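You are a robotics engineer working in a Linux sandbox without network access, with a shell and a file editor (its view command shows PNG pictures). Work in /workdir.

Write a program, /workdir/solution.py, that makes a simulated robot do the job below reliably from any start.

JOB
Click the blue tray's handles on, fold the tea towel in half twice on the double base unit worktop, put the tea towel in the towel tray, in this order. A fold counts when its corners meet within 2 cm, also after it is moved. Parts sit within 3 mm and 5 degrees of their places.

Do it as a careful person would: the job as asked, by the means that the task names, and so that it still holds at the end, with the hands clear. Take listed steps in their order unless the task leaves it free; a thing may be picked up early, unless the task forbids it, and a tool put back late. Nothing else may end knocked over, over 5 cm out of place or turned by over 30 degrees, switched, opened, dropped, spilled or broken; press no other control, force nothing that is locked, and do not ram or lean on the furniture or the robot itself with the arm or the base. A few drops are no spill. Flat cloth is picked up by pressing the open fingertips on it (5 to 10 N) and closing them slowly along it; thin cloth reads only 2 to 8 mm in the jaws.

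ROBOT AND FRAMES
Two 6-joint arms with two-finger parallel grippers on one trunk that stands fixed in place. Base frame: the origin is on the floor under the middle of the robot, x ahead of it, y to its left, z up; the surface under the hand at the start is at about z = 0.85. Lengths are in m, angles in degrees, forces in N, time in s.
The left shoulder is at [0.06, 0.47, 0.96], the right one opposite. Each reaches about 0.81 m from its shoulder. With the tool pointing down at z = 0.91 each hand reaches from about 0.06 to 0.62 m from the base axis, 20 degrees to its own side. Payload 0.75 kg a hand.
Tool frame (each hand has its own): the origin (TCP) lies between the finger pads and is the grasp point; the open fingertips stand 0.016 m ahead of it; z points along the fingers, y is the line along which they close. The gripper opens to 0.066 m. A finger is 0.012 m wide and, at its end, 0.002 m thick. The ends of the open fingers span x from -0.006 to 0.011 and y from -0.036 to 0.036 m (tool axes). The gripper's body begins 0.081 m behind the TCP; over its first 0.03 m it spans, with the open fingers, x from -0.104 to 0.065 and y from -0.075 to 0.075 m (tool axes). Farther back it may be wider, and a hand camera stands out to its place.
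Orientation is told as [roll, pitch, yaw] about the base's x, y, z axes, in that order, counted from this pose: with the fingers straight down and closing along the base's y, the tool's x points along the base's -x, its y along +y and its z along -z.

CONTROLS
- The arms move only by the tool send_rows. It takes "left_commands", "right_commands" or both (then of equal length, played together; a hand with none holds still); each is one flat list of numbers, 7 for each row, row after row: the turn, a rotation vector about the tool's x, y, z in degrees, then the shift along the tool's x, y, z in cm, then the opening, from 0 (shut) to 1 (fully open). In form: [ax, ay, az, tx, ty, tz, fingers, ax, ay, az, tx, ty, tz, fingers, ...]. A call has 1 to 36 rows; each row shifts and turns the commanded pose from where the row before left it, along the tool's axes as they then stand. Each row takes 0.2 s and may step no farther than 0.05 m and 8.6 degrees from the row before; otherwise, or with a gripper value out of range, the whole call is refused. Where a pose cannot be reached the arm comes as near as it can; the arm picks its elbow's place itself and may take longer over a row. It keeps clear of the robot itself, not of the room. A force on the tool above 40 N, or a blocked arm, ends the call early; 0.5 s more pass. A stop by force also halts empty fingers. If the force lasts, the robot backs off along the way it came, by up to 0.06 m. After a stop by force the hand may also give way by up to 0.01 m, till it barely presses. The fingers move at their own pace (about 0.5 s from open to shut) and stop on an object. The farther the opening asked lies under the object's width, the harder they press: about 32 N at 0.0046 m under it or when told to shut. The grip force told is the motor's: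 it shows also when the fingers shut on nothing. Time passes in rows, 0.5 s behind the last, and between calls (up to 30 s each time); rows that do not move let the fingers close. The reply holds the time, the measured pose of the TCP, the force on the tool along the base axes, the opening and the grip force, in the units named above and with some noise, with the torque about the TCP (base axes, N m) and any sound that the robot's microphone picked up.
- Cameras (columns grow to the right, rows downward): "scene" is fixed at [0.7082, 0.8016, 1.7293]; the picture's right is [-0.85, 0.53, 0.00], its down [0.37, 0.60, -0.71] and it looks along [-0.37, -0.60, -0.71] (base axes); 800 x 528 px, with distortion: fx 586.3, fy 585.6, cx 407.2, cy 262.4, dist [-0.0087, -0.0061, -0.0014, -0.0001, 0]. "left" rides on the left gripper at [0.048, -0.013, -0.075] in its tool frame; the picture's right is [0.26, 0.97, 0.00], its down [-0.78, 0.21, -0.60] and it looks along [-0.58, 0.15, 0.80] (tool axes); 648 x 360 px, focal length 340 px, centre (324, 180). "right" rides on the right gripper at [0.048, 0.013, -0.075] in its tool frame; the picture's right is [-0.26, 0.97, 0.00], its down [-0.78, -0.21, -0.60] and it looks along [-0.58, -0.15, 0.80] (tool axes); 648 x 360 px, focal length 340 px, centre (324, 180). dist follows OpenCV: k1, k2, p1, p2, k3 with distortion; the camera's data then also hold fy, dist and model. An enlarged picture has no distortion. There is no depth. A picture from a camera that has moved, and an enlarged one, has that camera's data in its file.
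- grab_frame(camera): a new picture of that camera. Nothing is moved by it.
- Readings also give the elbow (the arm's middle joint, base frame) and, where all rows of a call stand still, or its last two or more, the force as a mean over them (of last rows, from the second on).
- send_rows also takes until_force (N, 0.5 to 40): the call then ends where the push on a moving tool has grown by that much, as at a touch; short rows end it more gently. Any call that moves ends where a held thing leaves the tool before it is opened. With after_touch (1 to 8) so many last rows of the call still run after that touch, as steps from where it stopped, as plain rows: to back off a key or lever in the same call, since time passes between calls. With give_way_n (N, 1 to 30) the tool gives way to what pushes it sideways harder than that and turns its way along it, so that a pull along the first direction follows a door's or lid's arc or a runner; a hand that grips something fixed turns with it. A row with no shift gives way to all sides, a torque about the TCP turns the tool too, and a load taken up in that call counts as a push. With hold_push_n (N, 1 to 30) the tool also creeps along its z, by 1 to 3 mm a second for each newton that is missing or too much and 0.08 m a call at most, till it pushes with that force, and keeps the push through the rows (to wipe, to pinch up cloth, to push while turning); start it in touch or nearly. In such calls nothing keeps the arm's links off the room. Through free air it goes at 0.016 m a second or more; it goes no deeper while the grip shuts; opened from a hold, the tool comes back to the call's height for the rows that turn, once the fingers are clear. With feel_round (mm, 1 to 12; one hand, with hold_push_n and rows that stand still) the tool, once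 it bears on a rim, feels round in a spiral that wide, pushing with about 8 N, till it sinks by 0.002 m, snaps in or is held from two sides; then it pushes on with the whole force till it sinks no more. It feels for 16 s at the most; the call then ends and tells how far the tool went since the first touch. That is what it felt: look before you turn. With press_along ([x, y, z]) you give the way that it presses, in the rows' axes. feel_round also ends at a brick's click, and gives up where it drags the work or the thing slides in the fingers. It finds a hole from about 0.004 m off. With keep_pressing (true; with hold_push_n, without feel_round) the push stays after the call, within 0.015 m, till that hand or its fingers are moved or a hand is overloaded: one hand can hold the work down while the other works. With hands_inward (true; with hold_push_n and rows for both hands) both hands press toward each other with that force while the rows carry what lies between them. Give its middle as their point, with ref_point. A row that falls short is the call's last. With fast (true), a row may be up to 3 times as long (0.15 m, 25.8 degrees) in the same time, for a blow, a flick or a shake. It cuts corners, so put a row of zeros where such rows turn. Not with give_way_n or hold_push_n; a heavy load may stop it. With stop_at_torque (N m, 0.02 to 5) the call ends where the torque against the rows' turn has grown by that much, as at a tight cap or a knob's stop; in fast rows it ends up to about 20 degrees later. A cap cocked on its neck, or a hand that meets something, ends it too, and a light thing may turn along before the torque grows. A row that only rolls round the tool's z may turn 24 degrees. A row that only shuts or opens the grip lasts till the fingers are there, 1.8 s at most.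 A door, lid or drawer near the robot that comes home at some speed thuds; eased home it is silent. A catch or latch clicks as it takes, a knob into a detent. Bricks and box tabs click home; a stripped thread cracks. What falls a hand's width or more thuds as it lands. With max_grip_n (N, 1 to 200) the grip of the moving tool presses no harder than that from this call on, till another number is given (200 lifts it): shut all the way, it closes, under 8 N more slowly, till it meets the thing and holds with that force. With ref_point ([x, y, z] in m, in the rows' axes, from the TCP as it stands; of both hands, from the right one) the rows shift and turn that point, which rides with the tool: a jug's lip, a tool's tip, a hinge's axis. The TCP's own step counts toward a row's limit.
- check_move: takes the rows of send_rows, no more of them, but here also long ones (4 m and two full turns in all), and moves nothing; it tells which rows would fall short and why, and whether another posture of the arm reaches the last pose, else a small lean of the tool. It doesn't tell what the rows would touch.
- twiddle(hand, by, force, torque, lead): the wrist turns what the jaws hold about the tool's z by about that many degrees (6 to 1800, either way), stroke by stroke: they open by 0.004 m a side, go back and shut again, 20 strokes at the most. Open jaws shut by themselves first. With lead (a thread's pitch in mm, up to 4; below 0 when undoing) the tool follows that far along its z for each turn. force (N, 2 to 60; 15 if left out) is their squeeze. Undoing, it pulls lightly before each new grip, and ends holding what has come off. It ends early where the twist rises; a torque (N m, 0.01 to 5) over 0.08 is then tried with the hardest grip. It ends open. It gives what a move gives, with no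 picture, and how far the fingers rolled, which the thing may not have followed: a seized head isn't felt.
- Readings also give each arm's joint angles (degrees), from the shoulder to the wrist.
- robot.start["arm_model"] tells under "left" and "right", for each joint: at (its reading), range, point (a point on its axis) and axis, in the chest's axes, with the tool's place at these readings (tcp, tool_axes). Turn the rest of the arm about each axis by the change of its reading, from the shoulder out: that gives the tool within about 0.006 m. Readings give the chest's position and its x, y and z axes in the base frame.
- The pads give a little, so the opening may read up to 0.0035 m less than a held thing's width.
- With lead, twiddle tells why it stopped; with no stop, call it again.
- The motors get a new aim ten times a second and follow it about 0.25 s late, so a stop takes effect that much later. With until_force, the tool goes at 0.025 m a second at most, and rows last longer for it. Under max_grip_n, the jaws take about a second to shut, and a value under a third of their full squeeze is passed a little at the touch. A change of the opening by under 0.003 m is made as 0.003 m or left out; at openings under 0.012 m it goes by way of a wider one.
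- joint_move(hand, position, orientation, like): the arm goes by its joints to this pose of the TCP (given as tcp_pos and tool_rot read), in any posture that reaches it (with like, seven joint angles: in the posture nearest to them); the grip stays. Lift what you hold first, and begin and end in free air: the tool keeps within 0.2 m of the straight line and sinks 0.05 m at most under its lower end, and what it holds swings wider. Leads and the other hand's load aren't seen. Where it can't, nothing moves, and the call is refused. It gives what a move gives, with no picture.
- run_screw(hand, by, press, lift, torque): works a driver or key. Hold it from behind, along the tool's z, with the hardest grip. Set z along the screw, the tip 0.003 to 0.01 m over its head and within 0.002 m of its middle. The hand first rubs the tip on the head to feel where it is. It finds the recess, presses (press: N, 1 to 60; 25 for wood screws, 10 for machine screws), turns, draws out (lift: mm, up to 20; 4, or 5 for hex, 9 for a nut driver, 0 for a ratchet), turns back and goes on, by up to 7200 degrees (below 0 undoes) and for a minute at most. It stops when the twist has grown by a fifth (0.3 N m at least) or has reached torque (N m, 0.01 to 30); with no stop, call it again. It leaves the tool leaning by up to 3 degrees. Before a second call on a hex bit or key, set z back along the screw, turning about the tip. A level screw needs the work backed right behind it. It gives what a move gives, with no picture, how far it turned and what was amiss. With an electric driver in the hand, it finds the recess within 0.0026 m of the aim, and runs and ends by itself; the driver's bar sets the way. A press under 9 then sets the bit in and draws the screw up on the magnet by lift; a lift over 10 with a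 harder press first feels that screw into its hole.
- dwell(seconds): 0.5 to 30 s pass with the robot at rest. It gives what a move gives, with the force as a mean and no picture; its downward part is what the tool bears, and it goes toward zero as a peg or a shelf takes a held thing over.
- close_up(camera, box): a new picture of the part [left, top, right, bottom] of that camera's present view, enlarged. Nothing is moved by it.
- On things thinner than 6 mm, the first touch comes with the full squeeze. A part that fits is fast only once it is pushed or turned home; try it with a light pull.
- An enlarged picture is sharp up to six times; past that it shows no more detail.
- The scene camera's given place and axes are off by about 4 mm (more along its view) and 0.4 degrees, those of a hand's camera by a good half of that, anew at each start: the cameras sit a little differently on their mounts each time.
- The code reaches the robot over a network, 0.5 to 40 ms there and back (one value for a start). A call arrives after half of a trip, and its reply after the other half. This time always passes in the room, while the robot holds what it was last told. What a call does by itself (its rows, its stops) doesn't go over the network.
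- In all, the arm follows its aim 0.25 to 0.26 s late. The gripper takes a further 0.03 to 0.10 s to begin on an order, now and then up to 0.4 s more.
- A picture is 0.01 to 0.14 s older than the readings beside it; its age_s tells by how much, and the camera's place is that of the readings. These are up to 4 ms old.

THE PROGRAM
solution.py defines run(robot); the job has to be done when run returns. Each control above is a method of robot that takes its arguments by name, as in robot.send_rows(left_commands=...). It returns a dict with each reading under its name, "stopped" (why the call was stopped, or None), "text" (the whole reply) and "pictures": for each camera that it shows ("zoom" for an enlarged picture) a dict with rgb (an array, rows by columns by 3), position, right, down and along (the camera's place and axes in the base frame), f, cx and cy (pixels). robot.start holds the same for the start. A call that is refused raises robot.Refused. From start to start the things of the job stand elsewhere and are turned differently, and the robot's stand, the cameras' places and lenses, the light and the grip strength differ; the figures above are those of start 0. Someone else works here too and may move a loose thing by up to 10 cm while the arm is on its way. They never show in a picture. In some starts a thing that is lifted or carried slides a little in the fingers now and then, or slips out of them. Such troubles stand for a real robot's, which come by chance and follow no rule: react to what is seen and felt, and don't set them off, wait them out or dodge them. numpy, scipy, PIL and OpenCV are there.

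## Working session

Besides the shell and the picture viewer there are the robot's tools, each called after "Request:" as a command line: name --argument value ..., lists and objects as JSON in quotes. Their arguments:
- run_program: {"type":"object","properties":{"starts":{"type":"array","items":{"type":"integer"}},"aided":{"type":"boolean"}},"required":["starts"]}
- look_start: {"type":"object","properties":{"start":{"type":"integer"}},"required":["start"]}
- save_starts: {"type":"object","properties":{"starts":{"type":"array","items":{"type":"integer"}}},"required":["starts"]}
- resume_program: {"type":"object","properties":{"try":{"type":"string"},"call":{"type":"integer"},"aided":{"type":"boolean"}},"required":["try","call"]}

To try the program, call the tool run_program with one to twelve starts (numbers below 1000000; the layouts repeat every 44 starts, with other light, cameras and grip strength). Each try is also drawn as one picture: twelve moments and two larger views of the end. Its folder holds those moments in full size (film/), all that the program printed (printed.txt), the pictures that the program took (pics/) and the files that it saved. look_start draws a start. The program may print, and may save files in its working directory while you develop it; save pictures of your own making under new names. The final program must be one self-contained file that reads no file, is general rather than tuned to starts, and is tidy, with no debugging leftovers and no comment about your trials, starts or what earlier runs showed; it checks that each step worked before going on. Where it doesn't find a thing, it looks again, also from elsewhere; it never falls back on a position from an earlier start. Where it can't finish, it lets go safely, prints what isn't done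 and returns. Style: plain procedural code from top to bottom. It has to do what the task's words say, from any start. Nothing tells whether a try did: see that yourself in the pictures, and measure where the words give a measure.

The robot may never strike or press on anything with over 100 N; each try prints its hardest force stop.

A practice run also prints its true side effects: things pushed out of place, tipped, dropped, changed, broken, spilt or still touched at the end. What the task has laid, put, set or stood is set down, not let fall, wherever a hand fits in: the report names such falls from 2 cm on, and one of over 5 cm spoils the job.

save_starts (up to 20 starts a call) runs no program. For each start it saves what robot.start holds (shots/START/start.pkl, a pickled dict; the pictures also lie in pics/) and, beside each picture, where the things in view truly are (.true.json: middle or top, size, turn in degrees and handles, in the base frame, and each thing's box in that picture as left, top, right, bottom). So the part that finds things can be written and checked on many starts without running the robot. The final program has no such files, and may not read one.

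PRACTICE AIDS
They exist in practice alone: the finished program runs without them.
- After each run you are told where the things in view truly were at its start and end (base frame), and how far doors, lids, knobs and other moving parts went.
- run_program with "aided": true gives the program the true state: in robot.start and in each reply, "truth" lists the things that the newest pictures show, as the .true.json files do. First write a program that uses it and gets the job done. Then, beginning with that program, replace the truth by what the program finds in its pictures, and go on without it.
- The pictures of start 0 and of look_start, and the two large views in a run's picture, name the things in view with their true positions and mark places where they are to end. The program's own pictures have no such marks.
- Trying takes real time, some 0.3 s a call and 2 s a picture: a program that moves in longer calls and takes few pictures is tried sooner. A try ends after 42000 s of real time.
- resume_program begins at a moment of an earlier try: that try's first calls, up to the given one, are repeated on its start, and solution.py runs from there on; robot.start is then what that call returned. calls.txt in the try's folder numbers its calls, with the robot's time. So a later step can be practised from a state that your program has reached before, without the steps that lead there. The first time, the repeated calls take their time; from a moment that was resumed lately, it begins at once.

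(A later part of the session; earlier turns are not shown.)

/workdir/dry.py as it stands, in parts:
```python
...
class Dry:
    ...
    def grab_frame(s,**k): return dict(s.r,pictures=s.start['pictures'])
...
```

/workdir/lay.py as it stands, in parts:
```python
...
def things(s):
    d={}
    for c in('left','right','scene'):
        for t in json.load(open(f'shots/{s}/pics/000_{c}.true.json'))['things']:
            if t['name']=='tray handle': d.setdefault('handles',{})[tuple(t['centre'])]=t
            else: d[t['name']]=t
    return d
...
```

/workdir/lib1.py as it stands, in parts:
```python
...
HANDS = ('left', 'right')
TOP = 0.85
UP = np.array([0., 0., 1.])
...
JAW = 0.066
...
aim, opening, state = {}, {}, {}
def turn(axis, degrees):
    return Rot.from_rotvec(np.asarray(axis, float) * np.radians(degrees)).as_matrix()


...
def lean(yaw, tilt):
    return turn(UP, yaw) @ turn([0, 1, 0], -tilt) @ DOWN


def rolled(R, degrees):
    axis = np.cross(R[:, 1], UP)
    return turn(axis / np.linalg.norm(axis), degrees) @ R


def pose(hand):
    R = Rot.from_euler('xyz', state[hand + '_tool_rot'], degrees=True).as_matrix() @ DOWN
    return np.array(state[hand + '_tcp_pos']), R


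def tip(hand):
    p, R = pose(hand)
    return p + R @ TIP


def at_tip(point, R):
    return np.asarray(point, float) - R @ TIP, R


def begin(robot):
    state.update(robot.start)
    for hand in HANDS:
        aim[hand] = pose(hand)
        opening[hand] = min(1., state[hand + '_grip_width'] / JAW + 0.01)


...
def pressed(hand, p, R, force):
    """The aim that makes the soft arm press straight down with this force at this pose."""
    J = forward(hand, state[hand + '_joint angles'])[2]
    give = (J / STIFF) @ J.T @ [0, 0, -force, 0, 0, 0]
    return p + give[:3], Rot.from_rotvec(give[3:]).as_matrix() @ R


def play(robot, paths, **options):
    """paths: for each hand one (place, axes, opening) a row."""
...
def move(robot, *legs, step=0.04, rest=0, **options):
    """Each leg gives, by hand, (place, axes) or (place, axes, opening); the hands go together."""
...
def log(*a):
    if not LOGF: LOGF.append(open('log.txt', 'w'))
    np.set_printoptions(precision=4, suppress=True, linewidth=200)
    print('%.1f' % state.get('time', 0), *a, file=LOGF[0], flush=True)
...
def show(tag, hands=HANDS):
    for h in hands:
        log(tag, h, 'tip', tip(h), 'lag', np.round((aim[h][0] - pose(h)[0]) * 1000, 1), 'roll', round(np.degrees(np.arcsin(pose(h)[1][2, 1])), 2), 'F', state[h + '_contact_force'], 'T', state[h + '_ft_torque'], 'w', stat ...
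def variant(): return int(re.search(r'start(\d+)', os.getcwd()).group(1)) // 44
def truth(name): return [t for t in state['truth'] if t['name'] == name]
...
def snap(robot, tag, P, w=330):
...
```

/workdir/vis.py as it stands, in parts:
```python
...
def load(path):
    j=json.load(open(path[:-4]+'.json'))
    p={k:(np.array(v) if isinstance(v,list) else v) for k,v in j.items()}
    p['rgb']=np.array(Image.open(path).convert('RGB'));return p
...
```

View /workdir/v/a.jpg

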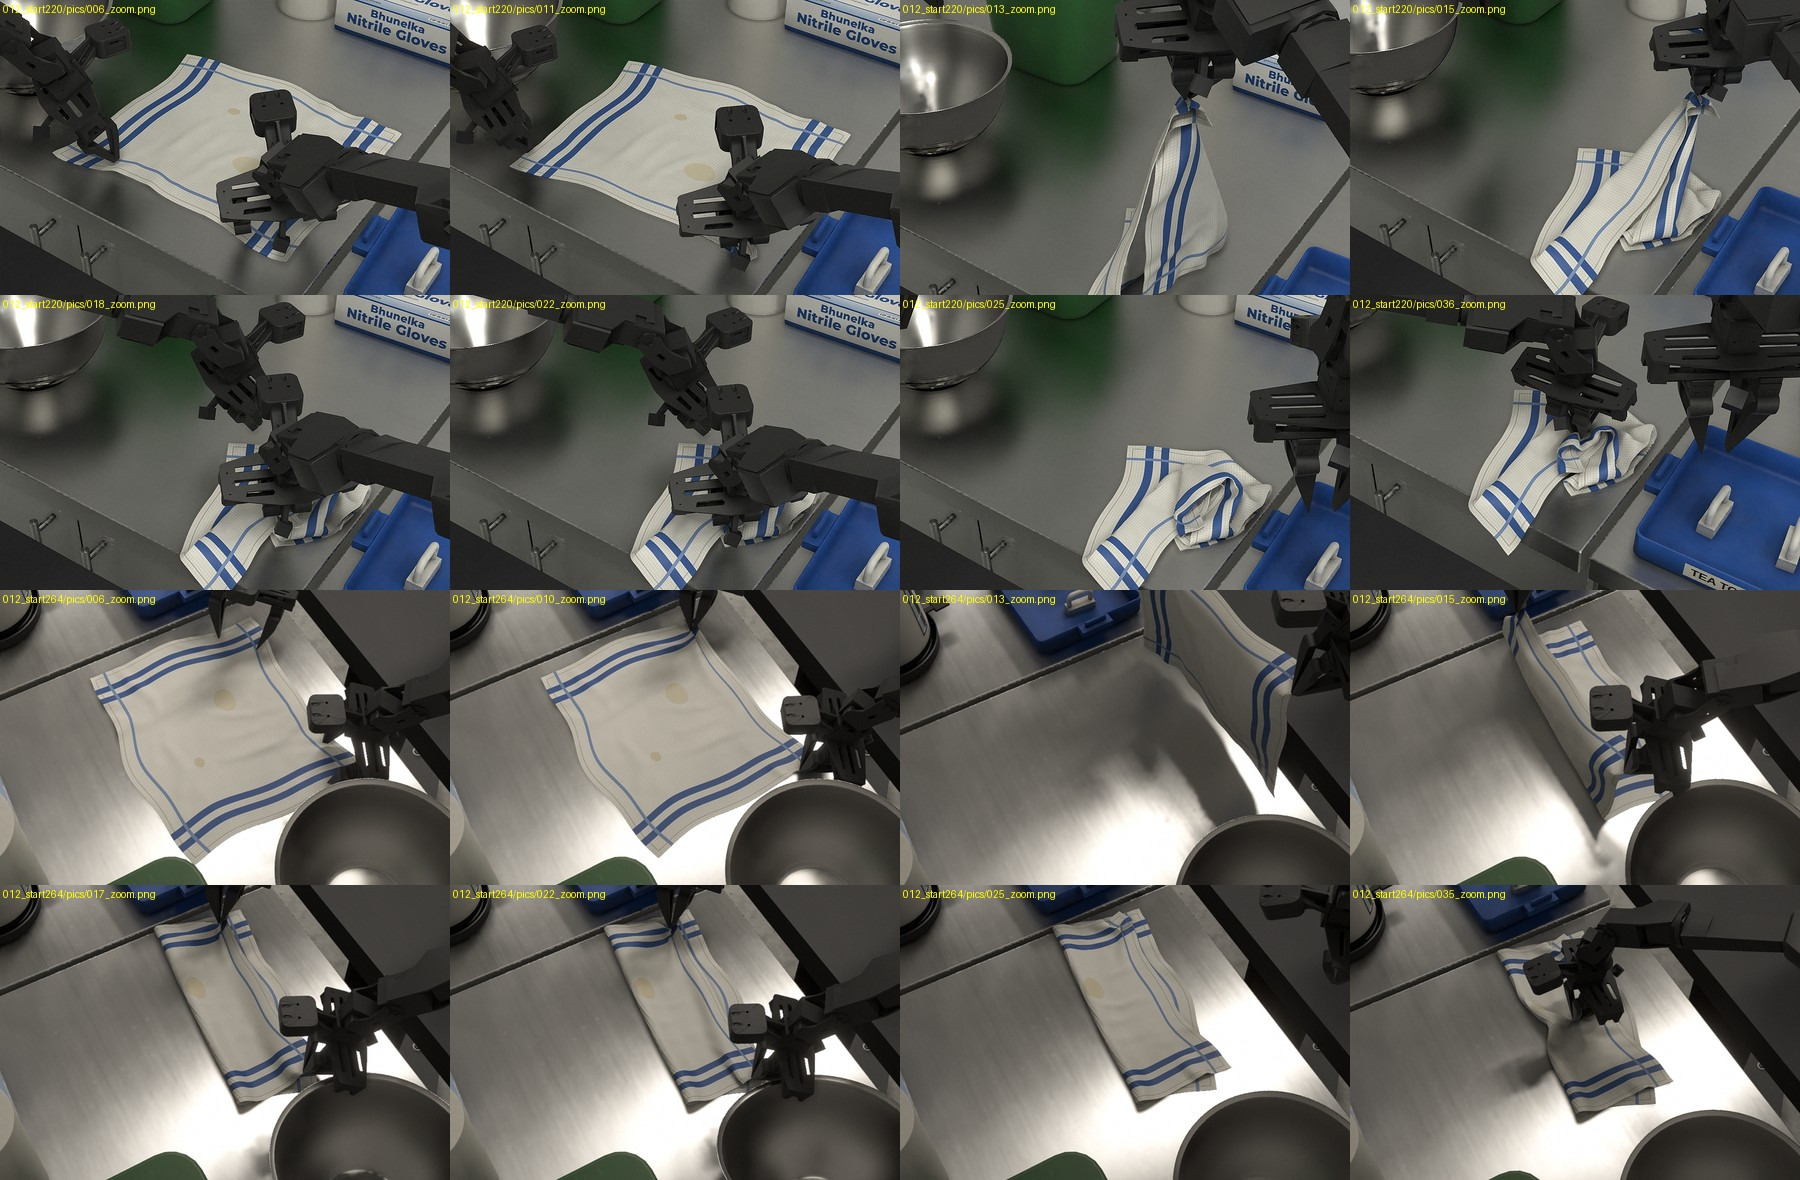

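```bash
cd /workdir && cat lay.py; python3 - <<'E'
import lay,numpy as np,pickle
np.set_printoptions(precision=3,suppress=True,linewidth=200)
T=lay.things(0);print(T.keys())
for k in T: print(k,str(T[k])[:330])
st=pickle.load(open('shots/0/start.pkl','rb'));print(st['arm_model']['left']['range'])
E
```

```text
import json,numpy as np,glob
def things(s):
    d={}
    for c in('left','right','scene'):
        for t in json.load(open(f'shots/{s}/pics/000_{c}.true.json'))['things']:
            if t['name']=='tray handle': d.setdefault('handles',{})[tuple(t['centre'])]=t
            else: d[t['name']]=t
    return d
if __name__=='__main__':
  for s in range(44):
    d=things(s);c=np.array(d['tea towel']['own_corners'])[:,:2];w=d['double base unit worktop']['top'];tr=d['towel tray']
    b=np.array([w[0]-0.168,w[1]+0.205])
    print(s,'wt',w[:2],'NL',c[0],'NR',c[1],'FR',c[2],'rFR %.2f'%np.linalg.norm(c[2]-[0.06,-0.47]),'edge %.3f %.3f'%(c[:2,0].min()-w[0]+0.34,c[1:3,1].min()-w[1]+0.346),'bowl',np.round(d['steel mixing bowl']['centre'][:2]-b,2) if 'steel mixing bowl' in d else '-','tray',tr['centre'][:2],tr['yaw'])
dict_keys(['towel tray', 'handles', 'tea towel', 'double base unit worktop', 'cloth tray', 'kettle switch', 'mug', 'kettle lid', 'electric kettle', 'kettle base', 'tumbler'])
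towel tray {'name': 'towel tray', 'centre': [0.385, -0.274, 0.876], 'size': [0.276, 0.21, 0.052], 'yaw': -87.0, 'tilt': 0, 'foot_top_z': [0.85, 0.902], 'box': [218, 152, 343, 245]}
handles {(0.372, -0.219, 0.877): {'name': 'tray handle', 'centre': [0.372, -0.219, 0.877], 'size': [0.02, 0.053, 0.047], 'yaw': -91.0, 'tilt': 0, 'foot_top_z': [0.854, 0.9], 'box': [283, 194, 307, 218]}, (0.377, -0.309, 0.877): {'name': 'tray handle', 'centre': [0.377, -0.309, 0.877], 'size': [0.02, 0.053, 0.047], 'yaw': -83.0, 'tilt': 
tea towel {'name': 'tea towel', 'centre': [0.467, 0.098, 0.851], 'corners': [[0.611, -0.084, 0.852], [0.606, 0.28, 0.851], [0.305, 0.292, 0.855], [0.31, -0.071, 0.854]], 'top_z': 0.856, 'own_corners': [[0.305, 0.292, 0.855], [0.31, -0.071, 0.854], [0.611, -0.084, 0.852], [0.606, 0.28, 0.851]], 'lies_open': 1.0, 'box': [216, 239, 432, 425]
double base unit worktop {'name': 'double base unit worktop', 'top': [0.598, 0.235, 0.85], 'size': [0.692, 0.68], 'yaw': -90.0}
cloth tray {'name': 'cloth tray', 'top': [0.385, -0.274, 0.854], 'size': [0.23, 0.204], 'yaw': -87.0}
kettle switch {'name': 'kettle switch', 'centre': [0.6, -0.319, 0.888], 'handles': [[0.595, -0.32, 0.892]], 'moves': 'turns', 'axis': [0.17, -0.99, 0.0], 'pivot': [0.639, -0.312, 0.888], 'now': 0.0, 'shut_open': [0.0, 14.0], 'box': [167, 205, 189, 219]}
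mug {'name': 'mug', 'centre': [0.59, -0.49, 0.897], 'size': [0.116, 0.078, 0.095], 'yaw': -120.0, 'tilt': 0, 'foot_top_z': [0.85, 0.945], 'handles': [[0.563, -0.536, 0.905]], 'box': [138, 144, 183, 196]}
kettle lid {'name': 'kettle lid', 'centre': [0.709, -0.303, 1.065], 'handles': [[0.714, -0.288, 1.088]], 'moves': 'turns', 'axis': [0.94, -0.34, 0.0], 'pivot': [0.689, -0.358, 1.065], 'now': -0.0, 'shut_open': [0.0, 82.0], 'box': [71, 145, 135, 182]}
electric kettle {'name': 'electric kettle', 'centre': [0.699, -0.33, 0.964], 'size': [0.219, 0.156, 0.196], 'yaw': -110.0, 'tilt': 0, 'foot_top_z': [0.866, 1.062], 'handles': [[0.667, -0.417, 0.979]], 'box': [72, 138, 174, 265]}
kettle base {'name': 'kettle base', 'centre': [0.71, -0.3, 0.861], 'size': [0.179, 0.179, 0.023], 'yaw': -110.0, 'tilt': 0, 'foot_top_z': [0.85, 0.873], 'box': [91, 218, 181, 275]}
tumbler {'name': 'tumbler', 'centre': [0.62, -0.65, 0.896], 'size': [0.08, 0.078, 0.092], 'yaw': -90.0, 'tilt': 0, 'foot_top_z': [0.85, 0.942], 'box': [112, 116, 153, 163]}
[[-175.0, 175.0], [-104.0, 70.0], [0.0, 0.0], [2.0, 178.0], [-175.0, 175.0], [-105.0, 126.0], [-175.0, 175.0]]
```

```bash
cd /workdir && python3 - <<'E'
import lay,numpy as np
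np.set_printoptions(precision=3,suppress=True,linewidth=200)
rows=[]
for s in range(44):
    d=lay.things(s);c=np.array(d['tea towel']['own_corners'])[:,:2];w=d['double base unit worktop']['top'];tr=d['towel tray']
    a=np.radians(tr['yaw']);ex=np.array([np.cos(a),np.sin(a)]);ey=np.array([-ex[1],ex[0]])
    q=c[1]-tr['centre'][:2];lx,ly=q@ex,q@ey
    hd=min(np.linalg.norm(np.array([abs(lx)-0.128,max(abs(ly)-0.027,0)])),9)
    u=c[0]-c[1];b=np.array([w[0]-0.168,w[1]+0.205])
    print(s,'wt %.3f %.3f'%tuple(w[:2]),'NR',c[1],'yaw %.0f'%(np.degrees(np.arctan2(u[1],u[0]))-90),'near %.3f %.3f right %.3f'%(c[0,0]-w[0]+0.34,c[1,0]-w[0]+.34,c[1,1]-w[1]+0.346),'NL-bowl %.3f'%np.linalg.norm(c[0]-b),'tray-NR',np.array(tr['centre'][:2])-c[1],int(tr['yaw']),'hd %.3f'%hd,'dims %.3f %.3f %.3f'%(np.linalg.norm(u),np.linalg.norm(c[2]-c[1]),np.linalg.norm(c[0]-c[2])))
E
```

```text
0 wt 0.598 0.235 NR [ 0.31  -0.071] yaw 1 near 0.047 0.052 right 0.040 NL-bowl 0.194 tray-NR [ 0.075 -0.203] -87 hd 0.087 dims 0.363 0.301 0.485
1 wt 0.598 0.235 NR [ 0.277 -0.09 ] yaw 4 near -0.006 0.019 right 0.021 NL-bowl 0.244 tray-NR [ 0.123 -0.211] -88 hd 0.124 dims 0.364 0.300 0.484
2 wt 0.598 0.235 NR [ 0.322 -0.069] yaw 1 near 0.059 0.064 right 0.042 NL-bowl 0.185 tray-NR [ 0.055 -0.236] -98 hd 0.115 dims 0.363 0.301 0.484
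3 wt 0.598 0.235 NR [ 0.333 -0.084] yaw 7 near 0.029 0.075 right 0.027 NL-bowl 0.218 tray-NR [ 0.071 -0.182] -91 hd 0.071 dims 0.363 0.300 0.484
4 wt 0.598 0.235 NR [ 0.283 -0.088] yaw 3 near 0.004 0.025 right 0.023 NL-bowl 0.235 tray-NR [ 0.092 -0.189] -91 hd 0.090 dims 0.364 0.301 0.484
5 wt 0.598 0.235 NR [ 0.345 -0.097] yaw 9 near 0.029 0.087 right 0.014 NL-bowl 0.228 tray-NR [ 0.036 -0.195] -91 hd 0.067 dims 0.364 0.301 0.483
6 wt 0.598 0.235 NR [ 0.309 -0.084] yaw 6 near 0.012 0.051 right 0.027 NL-bowl 0.228 tray-NR [ 0.085 -0.186] -87 hd 0.079 dims 0.363 0.300 0.484
7 wt 0.648 0.135 NR [ 0.341 -0.171] yaw 4 near 0.006 0.033 right 0.040 NL-bowl 0.223 tray-NR [ 0.109 -0.199] -90 hd 0.108 dims 0.363 0.300 0.484
8 wt 0.598 0.235 NR [ 0.303 -0.09 ] yaw 4 near 0.020 0.045 right 0.021 NL-bowl 0.226 tray-NR [ 0.081 -0.18 ] -99 hd 0.089 dims 0.364 0.300 0.484
9 wt 0.598 0.235 NR [ 0.352 -0.086] yaw 6 near 0.059 0.094 right 0.025 NL-bowl 0.199 tray-NR [ 0.032 -0.199] -86 hd 0.073 dims 0.364 0.300 0.483
10 wt 0.598 0.235 NR [ 0.314 -0.072] yaw 0 near 0.054 0.056 right 0.039 NL-bowl 0.190 tray-NR [ 0.105 -0.194] -91 hd 0.104 dims 0.363 0.300 0.484
11 wt 0.648 0.185 NR [ 0.414 -0.141] yaw 6 near 0.071 0.106 right 0.020 NL-bowl 0.197 tray-NR [ 0.023 -0.195] -83 hd 0.068 dims 0.364 0.301 0.484
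12 wt 0.598 0.235 NR [ 0.314 -0.072] yaw 0 near 0.053 0.056 right 0.039 NL-bowl 0.191 tray-NR [ 0.072 -0.218] -87 hd 0.099 dims 0.363 0.301 0.484
13 wt 0.648 0.185 NR [ 0.373 -0.145] yaw 4 near 0.040 0.065 right 0.016 NL-bowl 0.217 tray-NR [ 0.079 -0.202] -88 hd 0.089 dims 0.364 0.301 0.484
14 wt 0.598 0.285 NR [ 0.303 -0.04 ] yaw 4 near 0.020 0.045 right 0.021 NL-bowl 0.226 tray-NR [ 0.117 -0.164] 93 hd 0.091 dims 0.364 0.300 0.484
15 wt 0.598 0.185 NR [ 0.336 -0.147] yaw 7 near 0.033 0.078 right 0.014 NL-bowl 0.225 tray-NR [ 0.054 -0.187] -96 hd 0.070 dims 0.363 0.301 0.483
16 wt 0.598 0.285 NR [ 0.275 -0.026] yaw 1 near 0.010 0.017 right 0.035 NL-bowl 0.223 tray-NR [ 0.114 -0.291] 98 hd 0.182 dims 0.363 0.301 0.484
17 wt 0.598 0.235 NR [ 0.311 -0.081] yaw 1 near 0.048 0.053 right 0.030 NL-bowl 0.201 tray-NR [ 0.088 -0.228] -87 hd 0.115 dims 0.363 0.301 0.485
18 wt 0.598 0.235 NR [ 0.333 -0.075] yaw 3 near 0.058 0.075 right 0.036 NL-bowl 0.190 tray-NR [ 0.059 -0.212] -85 hd 0.089 dims 0.363 0.300 0.484
19 wt 0.648 0.235 NR [ 0.376 -0.093] yaw 4 near 0.044 0.068 right 0.018 NL-bowl 0.214 tray-NR [ 0.075 -0.2  ] -89 hd 0.086 dims 0.363 0.300 0.484
20 wt 0.598 0.235 NR [ 0.304 -0.068] yaw 0 near 0.043 0.046 right 0.043 NL-bowl 0.194 tray-NR [ 0.084 -0.225] -95 hd 0.117 dims 0.363 0.301 0.484
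21 wt 0.598 0.185 NR [ 0.287 -0.123] yaw 0 near 0.027 0.029 right 0.038 NL-bowl 0.209 tray-NR [ 0.095 -0.222] -93 hd 0.119 dims 0.363 0.299 0.483
22 wt 0.598 0.235 NR [ 0.313 -0.074] yaw 0 near 0.055 0.055 right 0.037 NL-bowl 0.191 tray-NR [ 0.085 -0.266] -90 hd 0.150 dims 0.363 0.300 0.483
23 wt 0.598 0.235 NR [ 0.315 -0.076] yaw 5 near 0.023 0.057 right 0.035 NL-bowl 0.215 tray-NR [ 0.054 -0.194] 172 hd 0.165 dims 0.363 0.300 0.484
24 wt 0.598 0.235 NR [ 0.275 -0.074] yaw 2 near 0.004 0.017 right 0.037 NL-bowl 0.226 tray-NR [ 0.107 -0.197] -89 hd 0.104 dims 0.363 0.301 0.484
25 wt 0.598 0.235 NR [ 0.303 -0.09 ] yaw 4 near 0.020 0.045 right 0.021 NL-bowl 0.226 tray-NR [ 0.094 -0.172] -179 hd 0.151 dims 0.364 0.300 0.484
26 wt 0.598 0.185 NR [ 0.281 -0.154] yaw 5 near -0.009 0.023 right 0.007 NL-bowl 0.257 tray-NR [ 0.121 -0.173] -88 hd 0.101 dims 0.363 0.301 0.484
27 wt 0.648 0.185 NR [ 0.342 -0.142] yaw 7 near -0.009 0.034 right 0.019 NL-bowl 0.250 tray-NR [ 0.095 -0.229] -84 hd 0.118 dims 0.363 0.301 0.484
28 wt 0.598 0.235 NR [ 0.343 -0.077] yaw 5 near 0.056 0.085 right 0.034 NL-bowl 0.194 tray-NR [ 0.039 -0.221] -90 hd 0.094 dims 0.363 0.300 0.484
29 wt 0.598 0.135 NR [ 0.294 -0.174] yaw 3 near 0.015 0.036 right 0.037 NL-bowl 0.218 tray-NR [ 0.084 -0.213] -92 hd 0.104 dims 0.364 0.301 0.484
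30 wt 0.598 0.235 NR [ 0.278 -0.073] yaw 3 near 0.001 0.020 right 0.038 NL-bowl 0.227 tray-NR [ 0.104 -0.193] -92 hd 0.104 dims 0.363 0.300 0.484
31 wt 0.598 0.185 NR [ 0.334 -0.144] yaw 9 near 0.021 0.076 right 0.017 NL-bowl 0.231 tray-NR [ 0.051 -0.184] -90 hd 0.061 dims 0.363 0.301 0.485
32 wt 0.648 0.135 NR [ 0.369 -0.191] yaw 3 near 0.044 0.061 right 0.020 NL-bowl 0.211 tray-NR [ 0.103 -0.173] -89 hd 0.087 dims 0.363 0.301 0.483
33 wt 0.648 0.135 NR [ 0.422 -0.189] yaw 5 near 0.082 0.114 right 0.022 NL-bowl 0.190 tray-NR [ 0.025 -0.189] -93 hd 0.060 dims 0.363 0.301 0.484
34 wt 0.598 0.235 NR [ 0.351 -0.087] yaw 6 near 0.054 0.093 right 0.024 NL-bowl 0.204 tray-NR [ 0.037 -0.199] -88 hd 0.072 dims 0.363 0.300 0.484
35 wt 0.598 0.235 NR [ 0.329 -0.102] yaw 4 near 0.044 0.071 right 0.009 NL-bowl 0.220 tray-NR [ 0.105 -0.159] 0 hd 0.134 dims 0.364 0.300 0.483
36 wt 0.598 0.235 NR [ 0.349 -0.095] yaw 5 near 0.060 0.091 right 0.016 NL-bowl 0.206 tray-NR [ 0.054 -0.2  ] -92 hd 0.078 dims 0.363 0.300 0.484
37 wt 0.598 0.235 NR [ 0.3   -0.069] yaw -2 near 0.057 0.042 right 0.042 NL-bowl 0.186 tray-NR [ 0.076 -0.199] -89 hd 0.085 dims 0.363 0.300 0.483
38 wt 0.598 0.235 NR [ 0.302 -0.093] yaw 7 near -0.003 0.044 right 0.018 NL-bowl 0.246 tray-NR [ 0.079 -0.202] -91 hd 0.091 dims 0.363 0.301 0.484
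39 wt 0.598 0.185 NR [ 0.303 -0.14 ] yaw 4 near 0.020 0.045 right 0.021 NL-bowl 0.226 tray-NR [ 0.119 -0.147] 171 hd 0.100 dims 0.364 0.300 0.484
40 wt 0.648 0.135 NR [ 0.371 -0.171] yaw 1 near 0.054 0.063 right 0.040 NL-bowl 0.189 tray-NR [ 0.058 -0.24 ] -89 hd 0.116 dims 0.363 0.301 0.484
41 wt 0.648 0.235 NR [ 0.37  -0.088] yaw 2 near 0.047 0.062 right 0.023 NL-bowl 0.207 tray-NR [ 0.059 -0.239] 82 hd 0.119 dims 0.363 0.300 0.484
42 wt 0.598 0.185 NR [ 0.338 -0.131] yaw 6 near 0.045 0.080 right 0.030 NL-bowl 0.203 tray-NR [ 0.05  -0.229] -92 hd 0.104 dims 0.364 0.300 0.484
43 wt 0.648 0.185 NR [ 0.383 -0.129] yaw 6 near 0.036 0.075 right 0.032 NL-bowl 0.208 tray-NR [ 0.051 -0.226] -92 hd 0.101 dims 0.363 0.300 0.484
```

```bash
cd /workdir && cat > exp.py <<'E'

def unit(v):
    v = v * [1, 1, 0]
    return v / np.linalg.norm(v)


def flat(p): return np.r_[p[:2], TOP]


def heading(v): return np.degrees(np.arctan2(v[1], v[0]))


def park(robot):
    move(robot, {'left': at_tip([0.25, 0.28, 1.08], lean(-40, 0)), 'right': at_tip([0.28, -0.22, 1.05], lean(40, 0))})


def level(robot, spots):
    hands = list(spots)
    move(robot, {h: (*at_tip(P + 0.04 * UP, rolled(R, 5)), 1.) for h, (P, R) in spots.items()}, {h: at_tip(P + 0.028 * UP, rolled(R, 5)) for h, (P, R) in spots.items()}, {h: at_tip(P + 0.016 * UP, rolled(R, 5)) for h, (P, R) in spots.items()})
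    lag = {h: (aim[h][0] - pose(h)[0]) for h in hands}
    z, rl = {h: [] for h in hands}, {h: [] for h in hands}
    for a in (5, -5):
        move(robot, {h: pressed(h, *at_tip(P + 0.004 * UP + lag[h], rolled(R, a)), 4) for h, (P, R) in spots.items()}, step=0.012)
        for h in hands:
            z[h].append(tip(h)[2]); rl[h].append(pose(h)[1][2, 1])
    out = {}
    for h, (P, R) in spots.items():
        s = (rl[h][0] + rl[h][1]) / 2 - (z[h][0] - z[h][1]) / (2 * 0.034)
        z0 = z[h][0] - 0.034 * (rl[h][0] - s)
        out[h] = np.degrees(s), z0
        log('LEVEL', h, 'roll %.2f z0 %.4f' % out[h])
    move(robot, {h: (at_tip(tip(h) + 0.03 * UP, R)[0], R) for h, (P, R) in spots.items()})
    return out


def pinch(robot, spots, lev, width, inward, force=7):
    g = width / JAW; hands = list(spots)
    T = {h: (np.r_[P[:2], lev[h][1]], rolled(R, lev[h][0])) for h, (P, R) in spots.items()}
    move(robot, {h: at_tip(P + 0.035 * UP, R) for h, (P, R) in T.items()}, {h: (*at_tip(P + 0.034 * UP, R), g) for h, (P, R) in T.items()}, {h: at_tip(P + 0.022 * UP, R) for h, (P, R) in T.items()}, {h: at_tip(P + 0.010 * UP, R) for h, (P, R) in T.items()})
    lag = {h: (aim[h][0] - pose(h)[0], aim[h][1] @ pose(h)[1].T) for h in hands}
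    move(robot, {h: pressed(h, at_tip(P, R)[0] + lag[h][0], lag[h][1] @ R, force) for h, (P, R) in T.items()}, step=0.012)
    show('press', hands)
    at = {h: tip(h) for h in hands}
    for h in hands: robot.grab_frame(camera=h)
    play(robot, {h: [(aim[h][0] + inward[h] * width / 2 * s, aim[h][1], x) for s, x in ((0.3, g), (0.65, 0.), (1, 0.), (1, 0.), (1, 0.))] for h in hands}, max_grip_n=20)
    show('shut', hands)
    return T, at


def run(robot):
    begin(robot); v = variant() % 12
    kind, outer, inner, side, drop = [('X', -6, 32, 12, 6), ('X', -6, 32, 12, 14), ('X', 8, 42, 12, 6), ('X', 8, 42, 12, 14), ('X', 12, 48, 20, 6), ('X', -6, 40, 20, 6),
                                ('D', -6, 32, 0, 6), ('D', -6, 32, 0, 14), ('K', 0, 36, 24, 6), ('K', 0, 36, 24, 14), ('Y', 8, 42, 15, 6), ('Y', -6, 32, 15, 6)][v]
    log(kind, outer, inner, side, drop); outer /= 1000; inner /= 1000; side /= 1000; drop /= 1000
    c = np.array(truth('tea towel')[0]['own_corners']); mid = c.mean(0)
    u = unit(c[0] - c[1]); n = np.cross(u, UP); yaw = heading(n)
    a = {'left': -u, 'right': u}; held = {'left': 0, 'right': 1}; low = {'left': 3, 'right': 2}; sg = {'left': -1, 'right': 1}
    m = (outer + inner) / 2; spots, grip, inward = {}, {}, {}
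    for h in HANDS:
        C = flat(c[held[h]]); d = unit(a[h] + n)
        if kind == 'X': spots[h] = C + m * n + side * a[h], lean(yaw + 90 * sg[h], -10 if h == 'left' else 8); grip[h] = inner * n + side * a[h]; inward[h] = 0 * n
        if kind == 'Y': spots[h] = C + m * a[h] + side * n, lean(yaw, 25); grip[h] = inner * a[h] + side * n; inward[h] = a[h]
        if kind == 'D': spots[h] = C + m * d, lean(yaw - 45 * sg[h], 28); grip[h] = inner * d; inward[h] = 0.7 * a[h]
        if kind == 'K': spots[h] = C + side * (a[h] + n), lean(yaw + 45 * sg[h], 15 if h == 'left' else 25); grip[h] = side * (a[h] + n); inward[h] = 0.7 * a[h]
    move(robot, {h: at_tip(P + 0.16 * UP + 0.03 * a[h], R) for h, (P, R) in spots.items()}, {h: at_tip(P + 0.08 * UP + 0.04 * n + 0.02 * a[h], R) for h, (P, R) in spots.items()})
    show('look'); 
    for h in HANDS: robot.grab_frame(camera=h)
    lev = level(robot, {h: (P + 0.025 * n + 0.04 * a[h], R) for h, (P, R) in spots.items()})
    T, at = pinch(robot, spots, lev, inner - outer, inward)
    c1 = snap(robot, 'pinched', mid)
    span = np.linalg.norm((c[0] + grip['left'] - c[1] - grip['right'])[:2]) - 0.004
    depth = grip['left'] @ n; L = 0.301 - depth
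    O = flat((c[0] + grip['left'] + c[1] + grip['right']) / 2) - 0.015 * u
    def leg(x, z, extra=0):
        return {h: at_tip(O + x * n + z * UP - a[h] * span / 2, turn([0.9, -0.45, 0], extra * (h == 'right')) @ T[h][1]) for h in HANDS}
    move(robot, leg(0, 0.05), leg(0.02, 0.18, 15), leg(-0.05, L + 0.025, 25), step=0.04); show('up'); snap(robot, 'up', mid + 0.1 * UP)
    x0 = -depth
    move(robot, leg(x0 - 0.03, L - 0.005, 25), leg(x0 + 0.01, L - 0.02, 25), leg(x0 + 0.155, L - 0.165, 25), step=0.03); show('half'); c1 = snap(robot, 'half', mid)
    def goal(c1, x, z):
        return {h: at_tip(flat(c1[low[h]]) + grip[h] + x * n + z * UP, T[h][1]) for h in HANDS}
    move(robot, goal(c1, 0.065, 0.085), step=0.025); show('look8'); c1 = snap(robot, 'look8', mid)
    for h in HANDS: robot.grab_frame(camera=h)
    move(robot, goal(c1, 0.025, 0.05), step=0.02); show('look4'); c1 = snap(robot, 'look4', mid)
    for h in HANDS: robot.grab_frame(camera=h)
    move(robot, goal(c1, 0.0, 0.035), step=0.015); c1 = snap(robot, 'above', mid)
    lag = {h: aim[h][0] - pose(h)[0] for h in HANDS}; show('above')
    G = goal(c1, 0, drop)
    move(robot, {h: (G[h][0] + lag[h] * [1, 1, 0], G[h][1]) for h in HANDS}, step=0.012); show('down'); snap(robot, 'down', mid)
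    rel = {h: tip(h) for h in HANDS}
    move(robot, {h: (*aim[h], 0.45) for h in T}, {h: (aim[h][0] + 0.002 * UP, aim[h][1], 0.45) for h in T}, {h: (aim[h][0] + 0.06 * UP, aim[h][1]) for h in T}, step=0.02)
    snap(robot, 'open', mid)
    park(robot)
    c2 = snap(robot, 'FOLD1', mid)
    for h in HANDS:
        B = np.array([n, a[h], UP])
        log('RES', h, 'miss', np.round(B @ (c2[held[h]] - c2[low[h]]) * 1000), 'landing', np.round(B @ (c2[held[h]] + grip[h] - rel[h]) * 1000), 'low moved', np.round(B @ (c2[low[h]] - c1[low[h]]) * 1000), 'press err', np.round(B @ (at[h] - spots[h][0]) * 1000))
E
cat lib1.py exp.py > solution.py; python3 dry.py 0 264 352 440 2>&1 | tail -30
```

```text
UNREACHABLE call 15 right row 0 [ 0.633 -0.061  0.873] None
UNREACHABLE call 15 right row 1 [ 0.633 -0.061  0.875] None
UNREACHABLE call 15 right row 2 [ 0.633 -0.061  0.894] None
UNREACHABLE call 15 right row 3 [ 0.633 -0.061  0.913] None
UNREACHABLE call 15 right row 4 [ 0.633 -0.061  0.933] None
UNREACHABLE call 16 right row 0 [ 0.601 -0.075  0.945] None
calls 16 t 25.800000000000004
-- 440
UNREACHABLE call 11 left row 9 [0.684 0.239 0.952] None
UNREACHABLE call 11 right row 5 [ 0.597 -0.043  0.965] None
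UNREACHABLE call 11 right row 6 [ 0.619 -0.042  0.962] None
UNREACHABLE call 11 right row 7 [ 0.642 -0.042  0.958] None
UNREACHABLE call 11 right row 8 [ 0.665 -0.041  0.955] None
UNREACHABLE call 11 right row 9 [ 0.688 -0.041  0.952] None
UNREACHABLE call 12 right row 0 [ 0.675 -0.041  0.94 ] None
UNREACHABLE call 12 right row 1 [ 0.662 -0.041  0.928] None
UNREACHABLE call 12 right row 2 [ 0.648 -0.041  0.917] None
UNREACHABLE call 13 right row 0 [ 0.636 -0.042  0.909] None
UNREACHABLE call 13 right row 1 [ 0.623 -0.042  0.902] None
UNREACHABLE call 14 right row 0 [ 0.623 -0.042  0.892] None
UNREACHABLE call 14 right row 1 [ 0.623 -0.042  0.882] None
UNREACHABLE call 14 right row 2 [ 0.623 -0.042  0.873] None
UNREACHABLE call 15 right row 0 [ 0.623 -0.042  0.873] None
UNREACHABLE call 15 right row 1 [ 0.623 -0.042  0.875] None
UNREACHABLE call 15 right row 2 [ 0.623 -0.042  0.894] None
UNREACHABLE call 15 right row 3 [ 0.623 -0.042  0.913] None
UNREACHABLE call 15 right row 4 [ 0.623 -0.042  0.933] None
UNREACHABLE call 16 right row 0 [ 0.592 -0.058  0.945] None
UNREACHABLE call 16 right row 1 [ 0.561 -0.074  0.957] None
calls 16 t 25.800000000000004
```

```bash
cd /workdir && python3 dry.py 0 264 352 440 2>&1 | grep -vE "call 1[1-9]"
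```

```text
-- 0
calls 16 t 26.400000000000002
-- 264
calls 16 t 25.800000000000004
-- 352
calls 16 t 25.800000000000004
-- 440
calls 16 t 25.800000000000004
```

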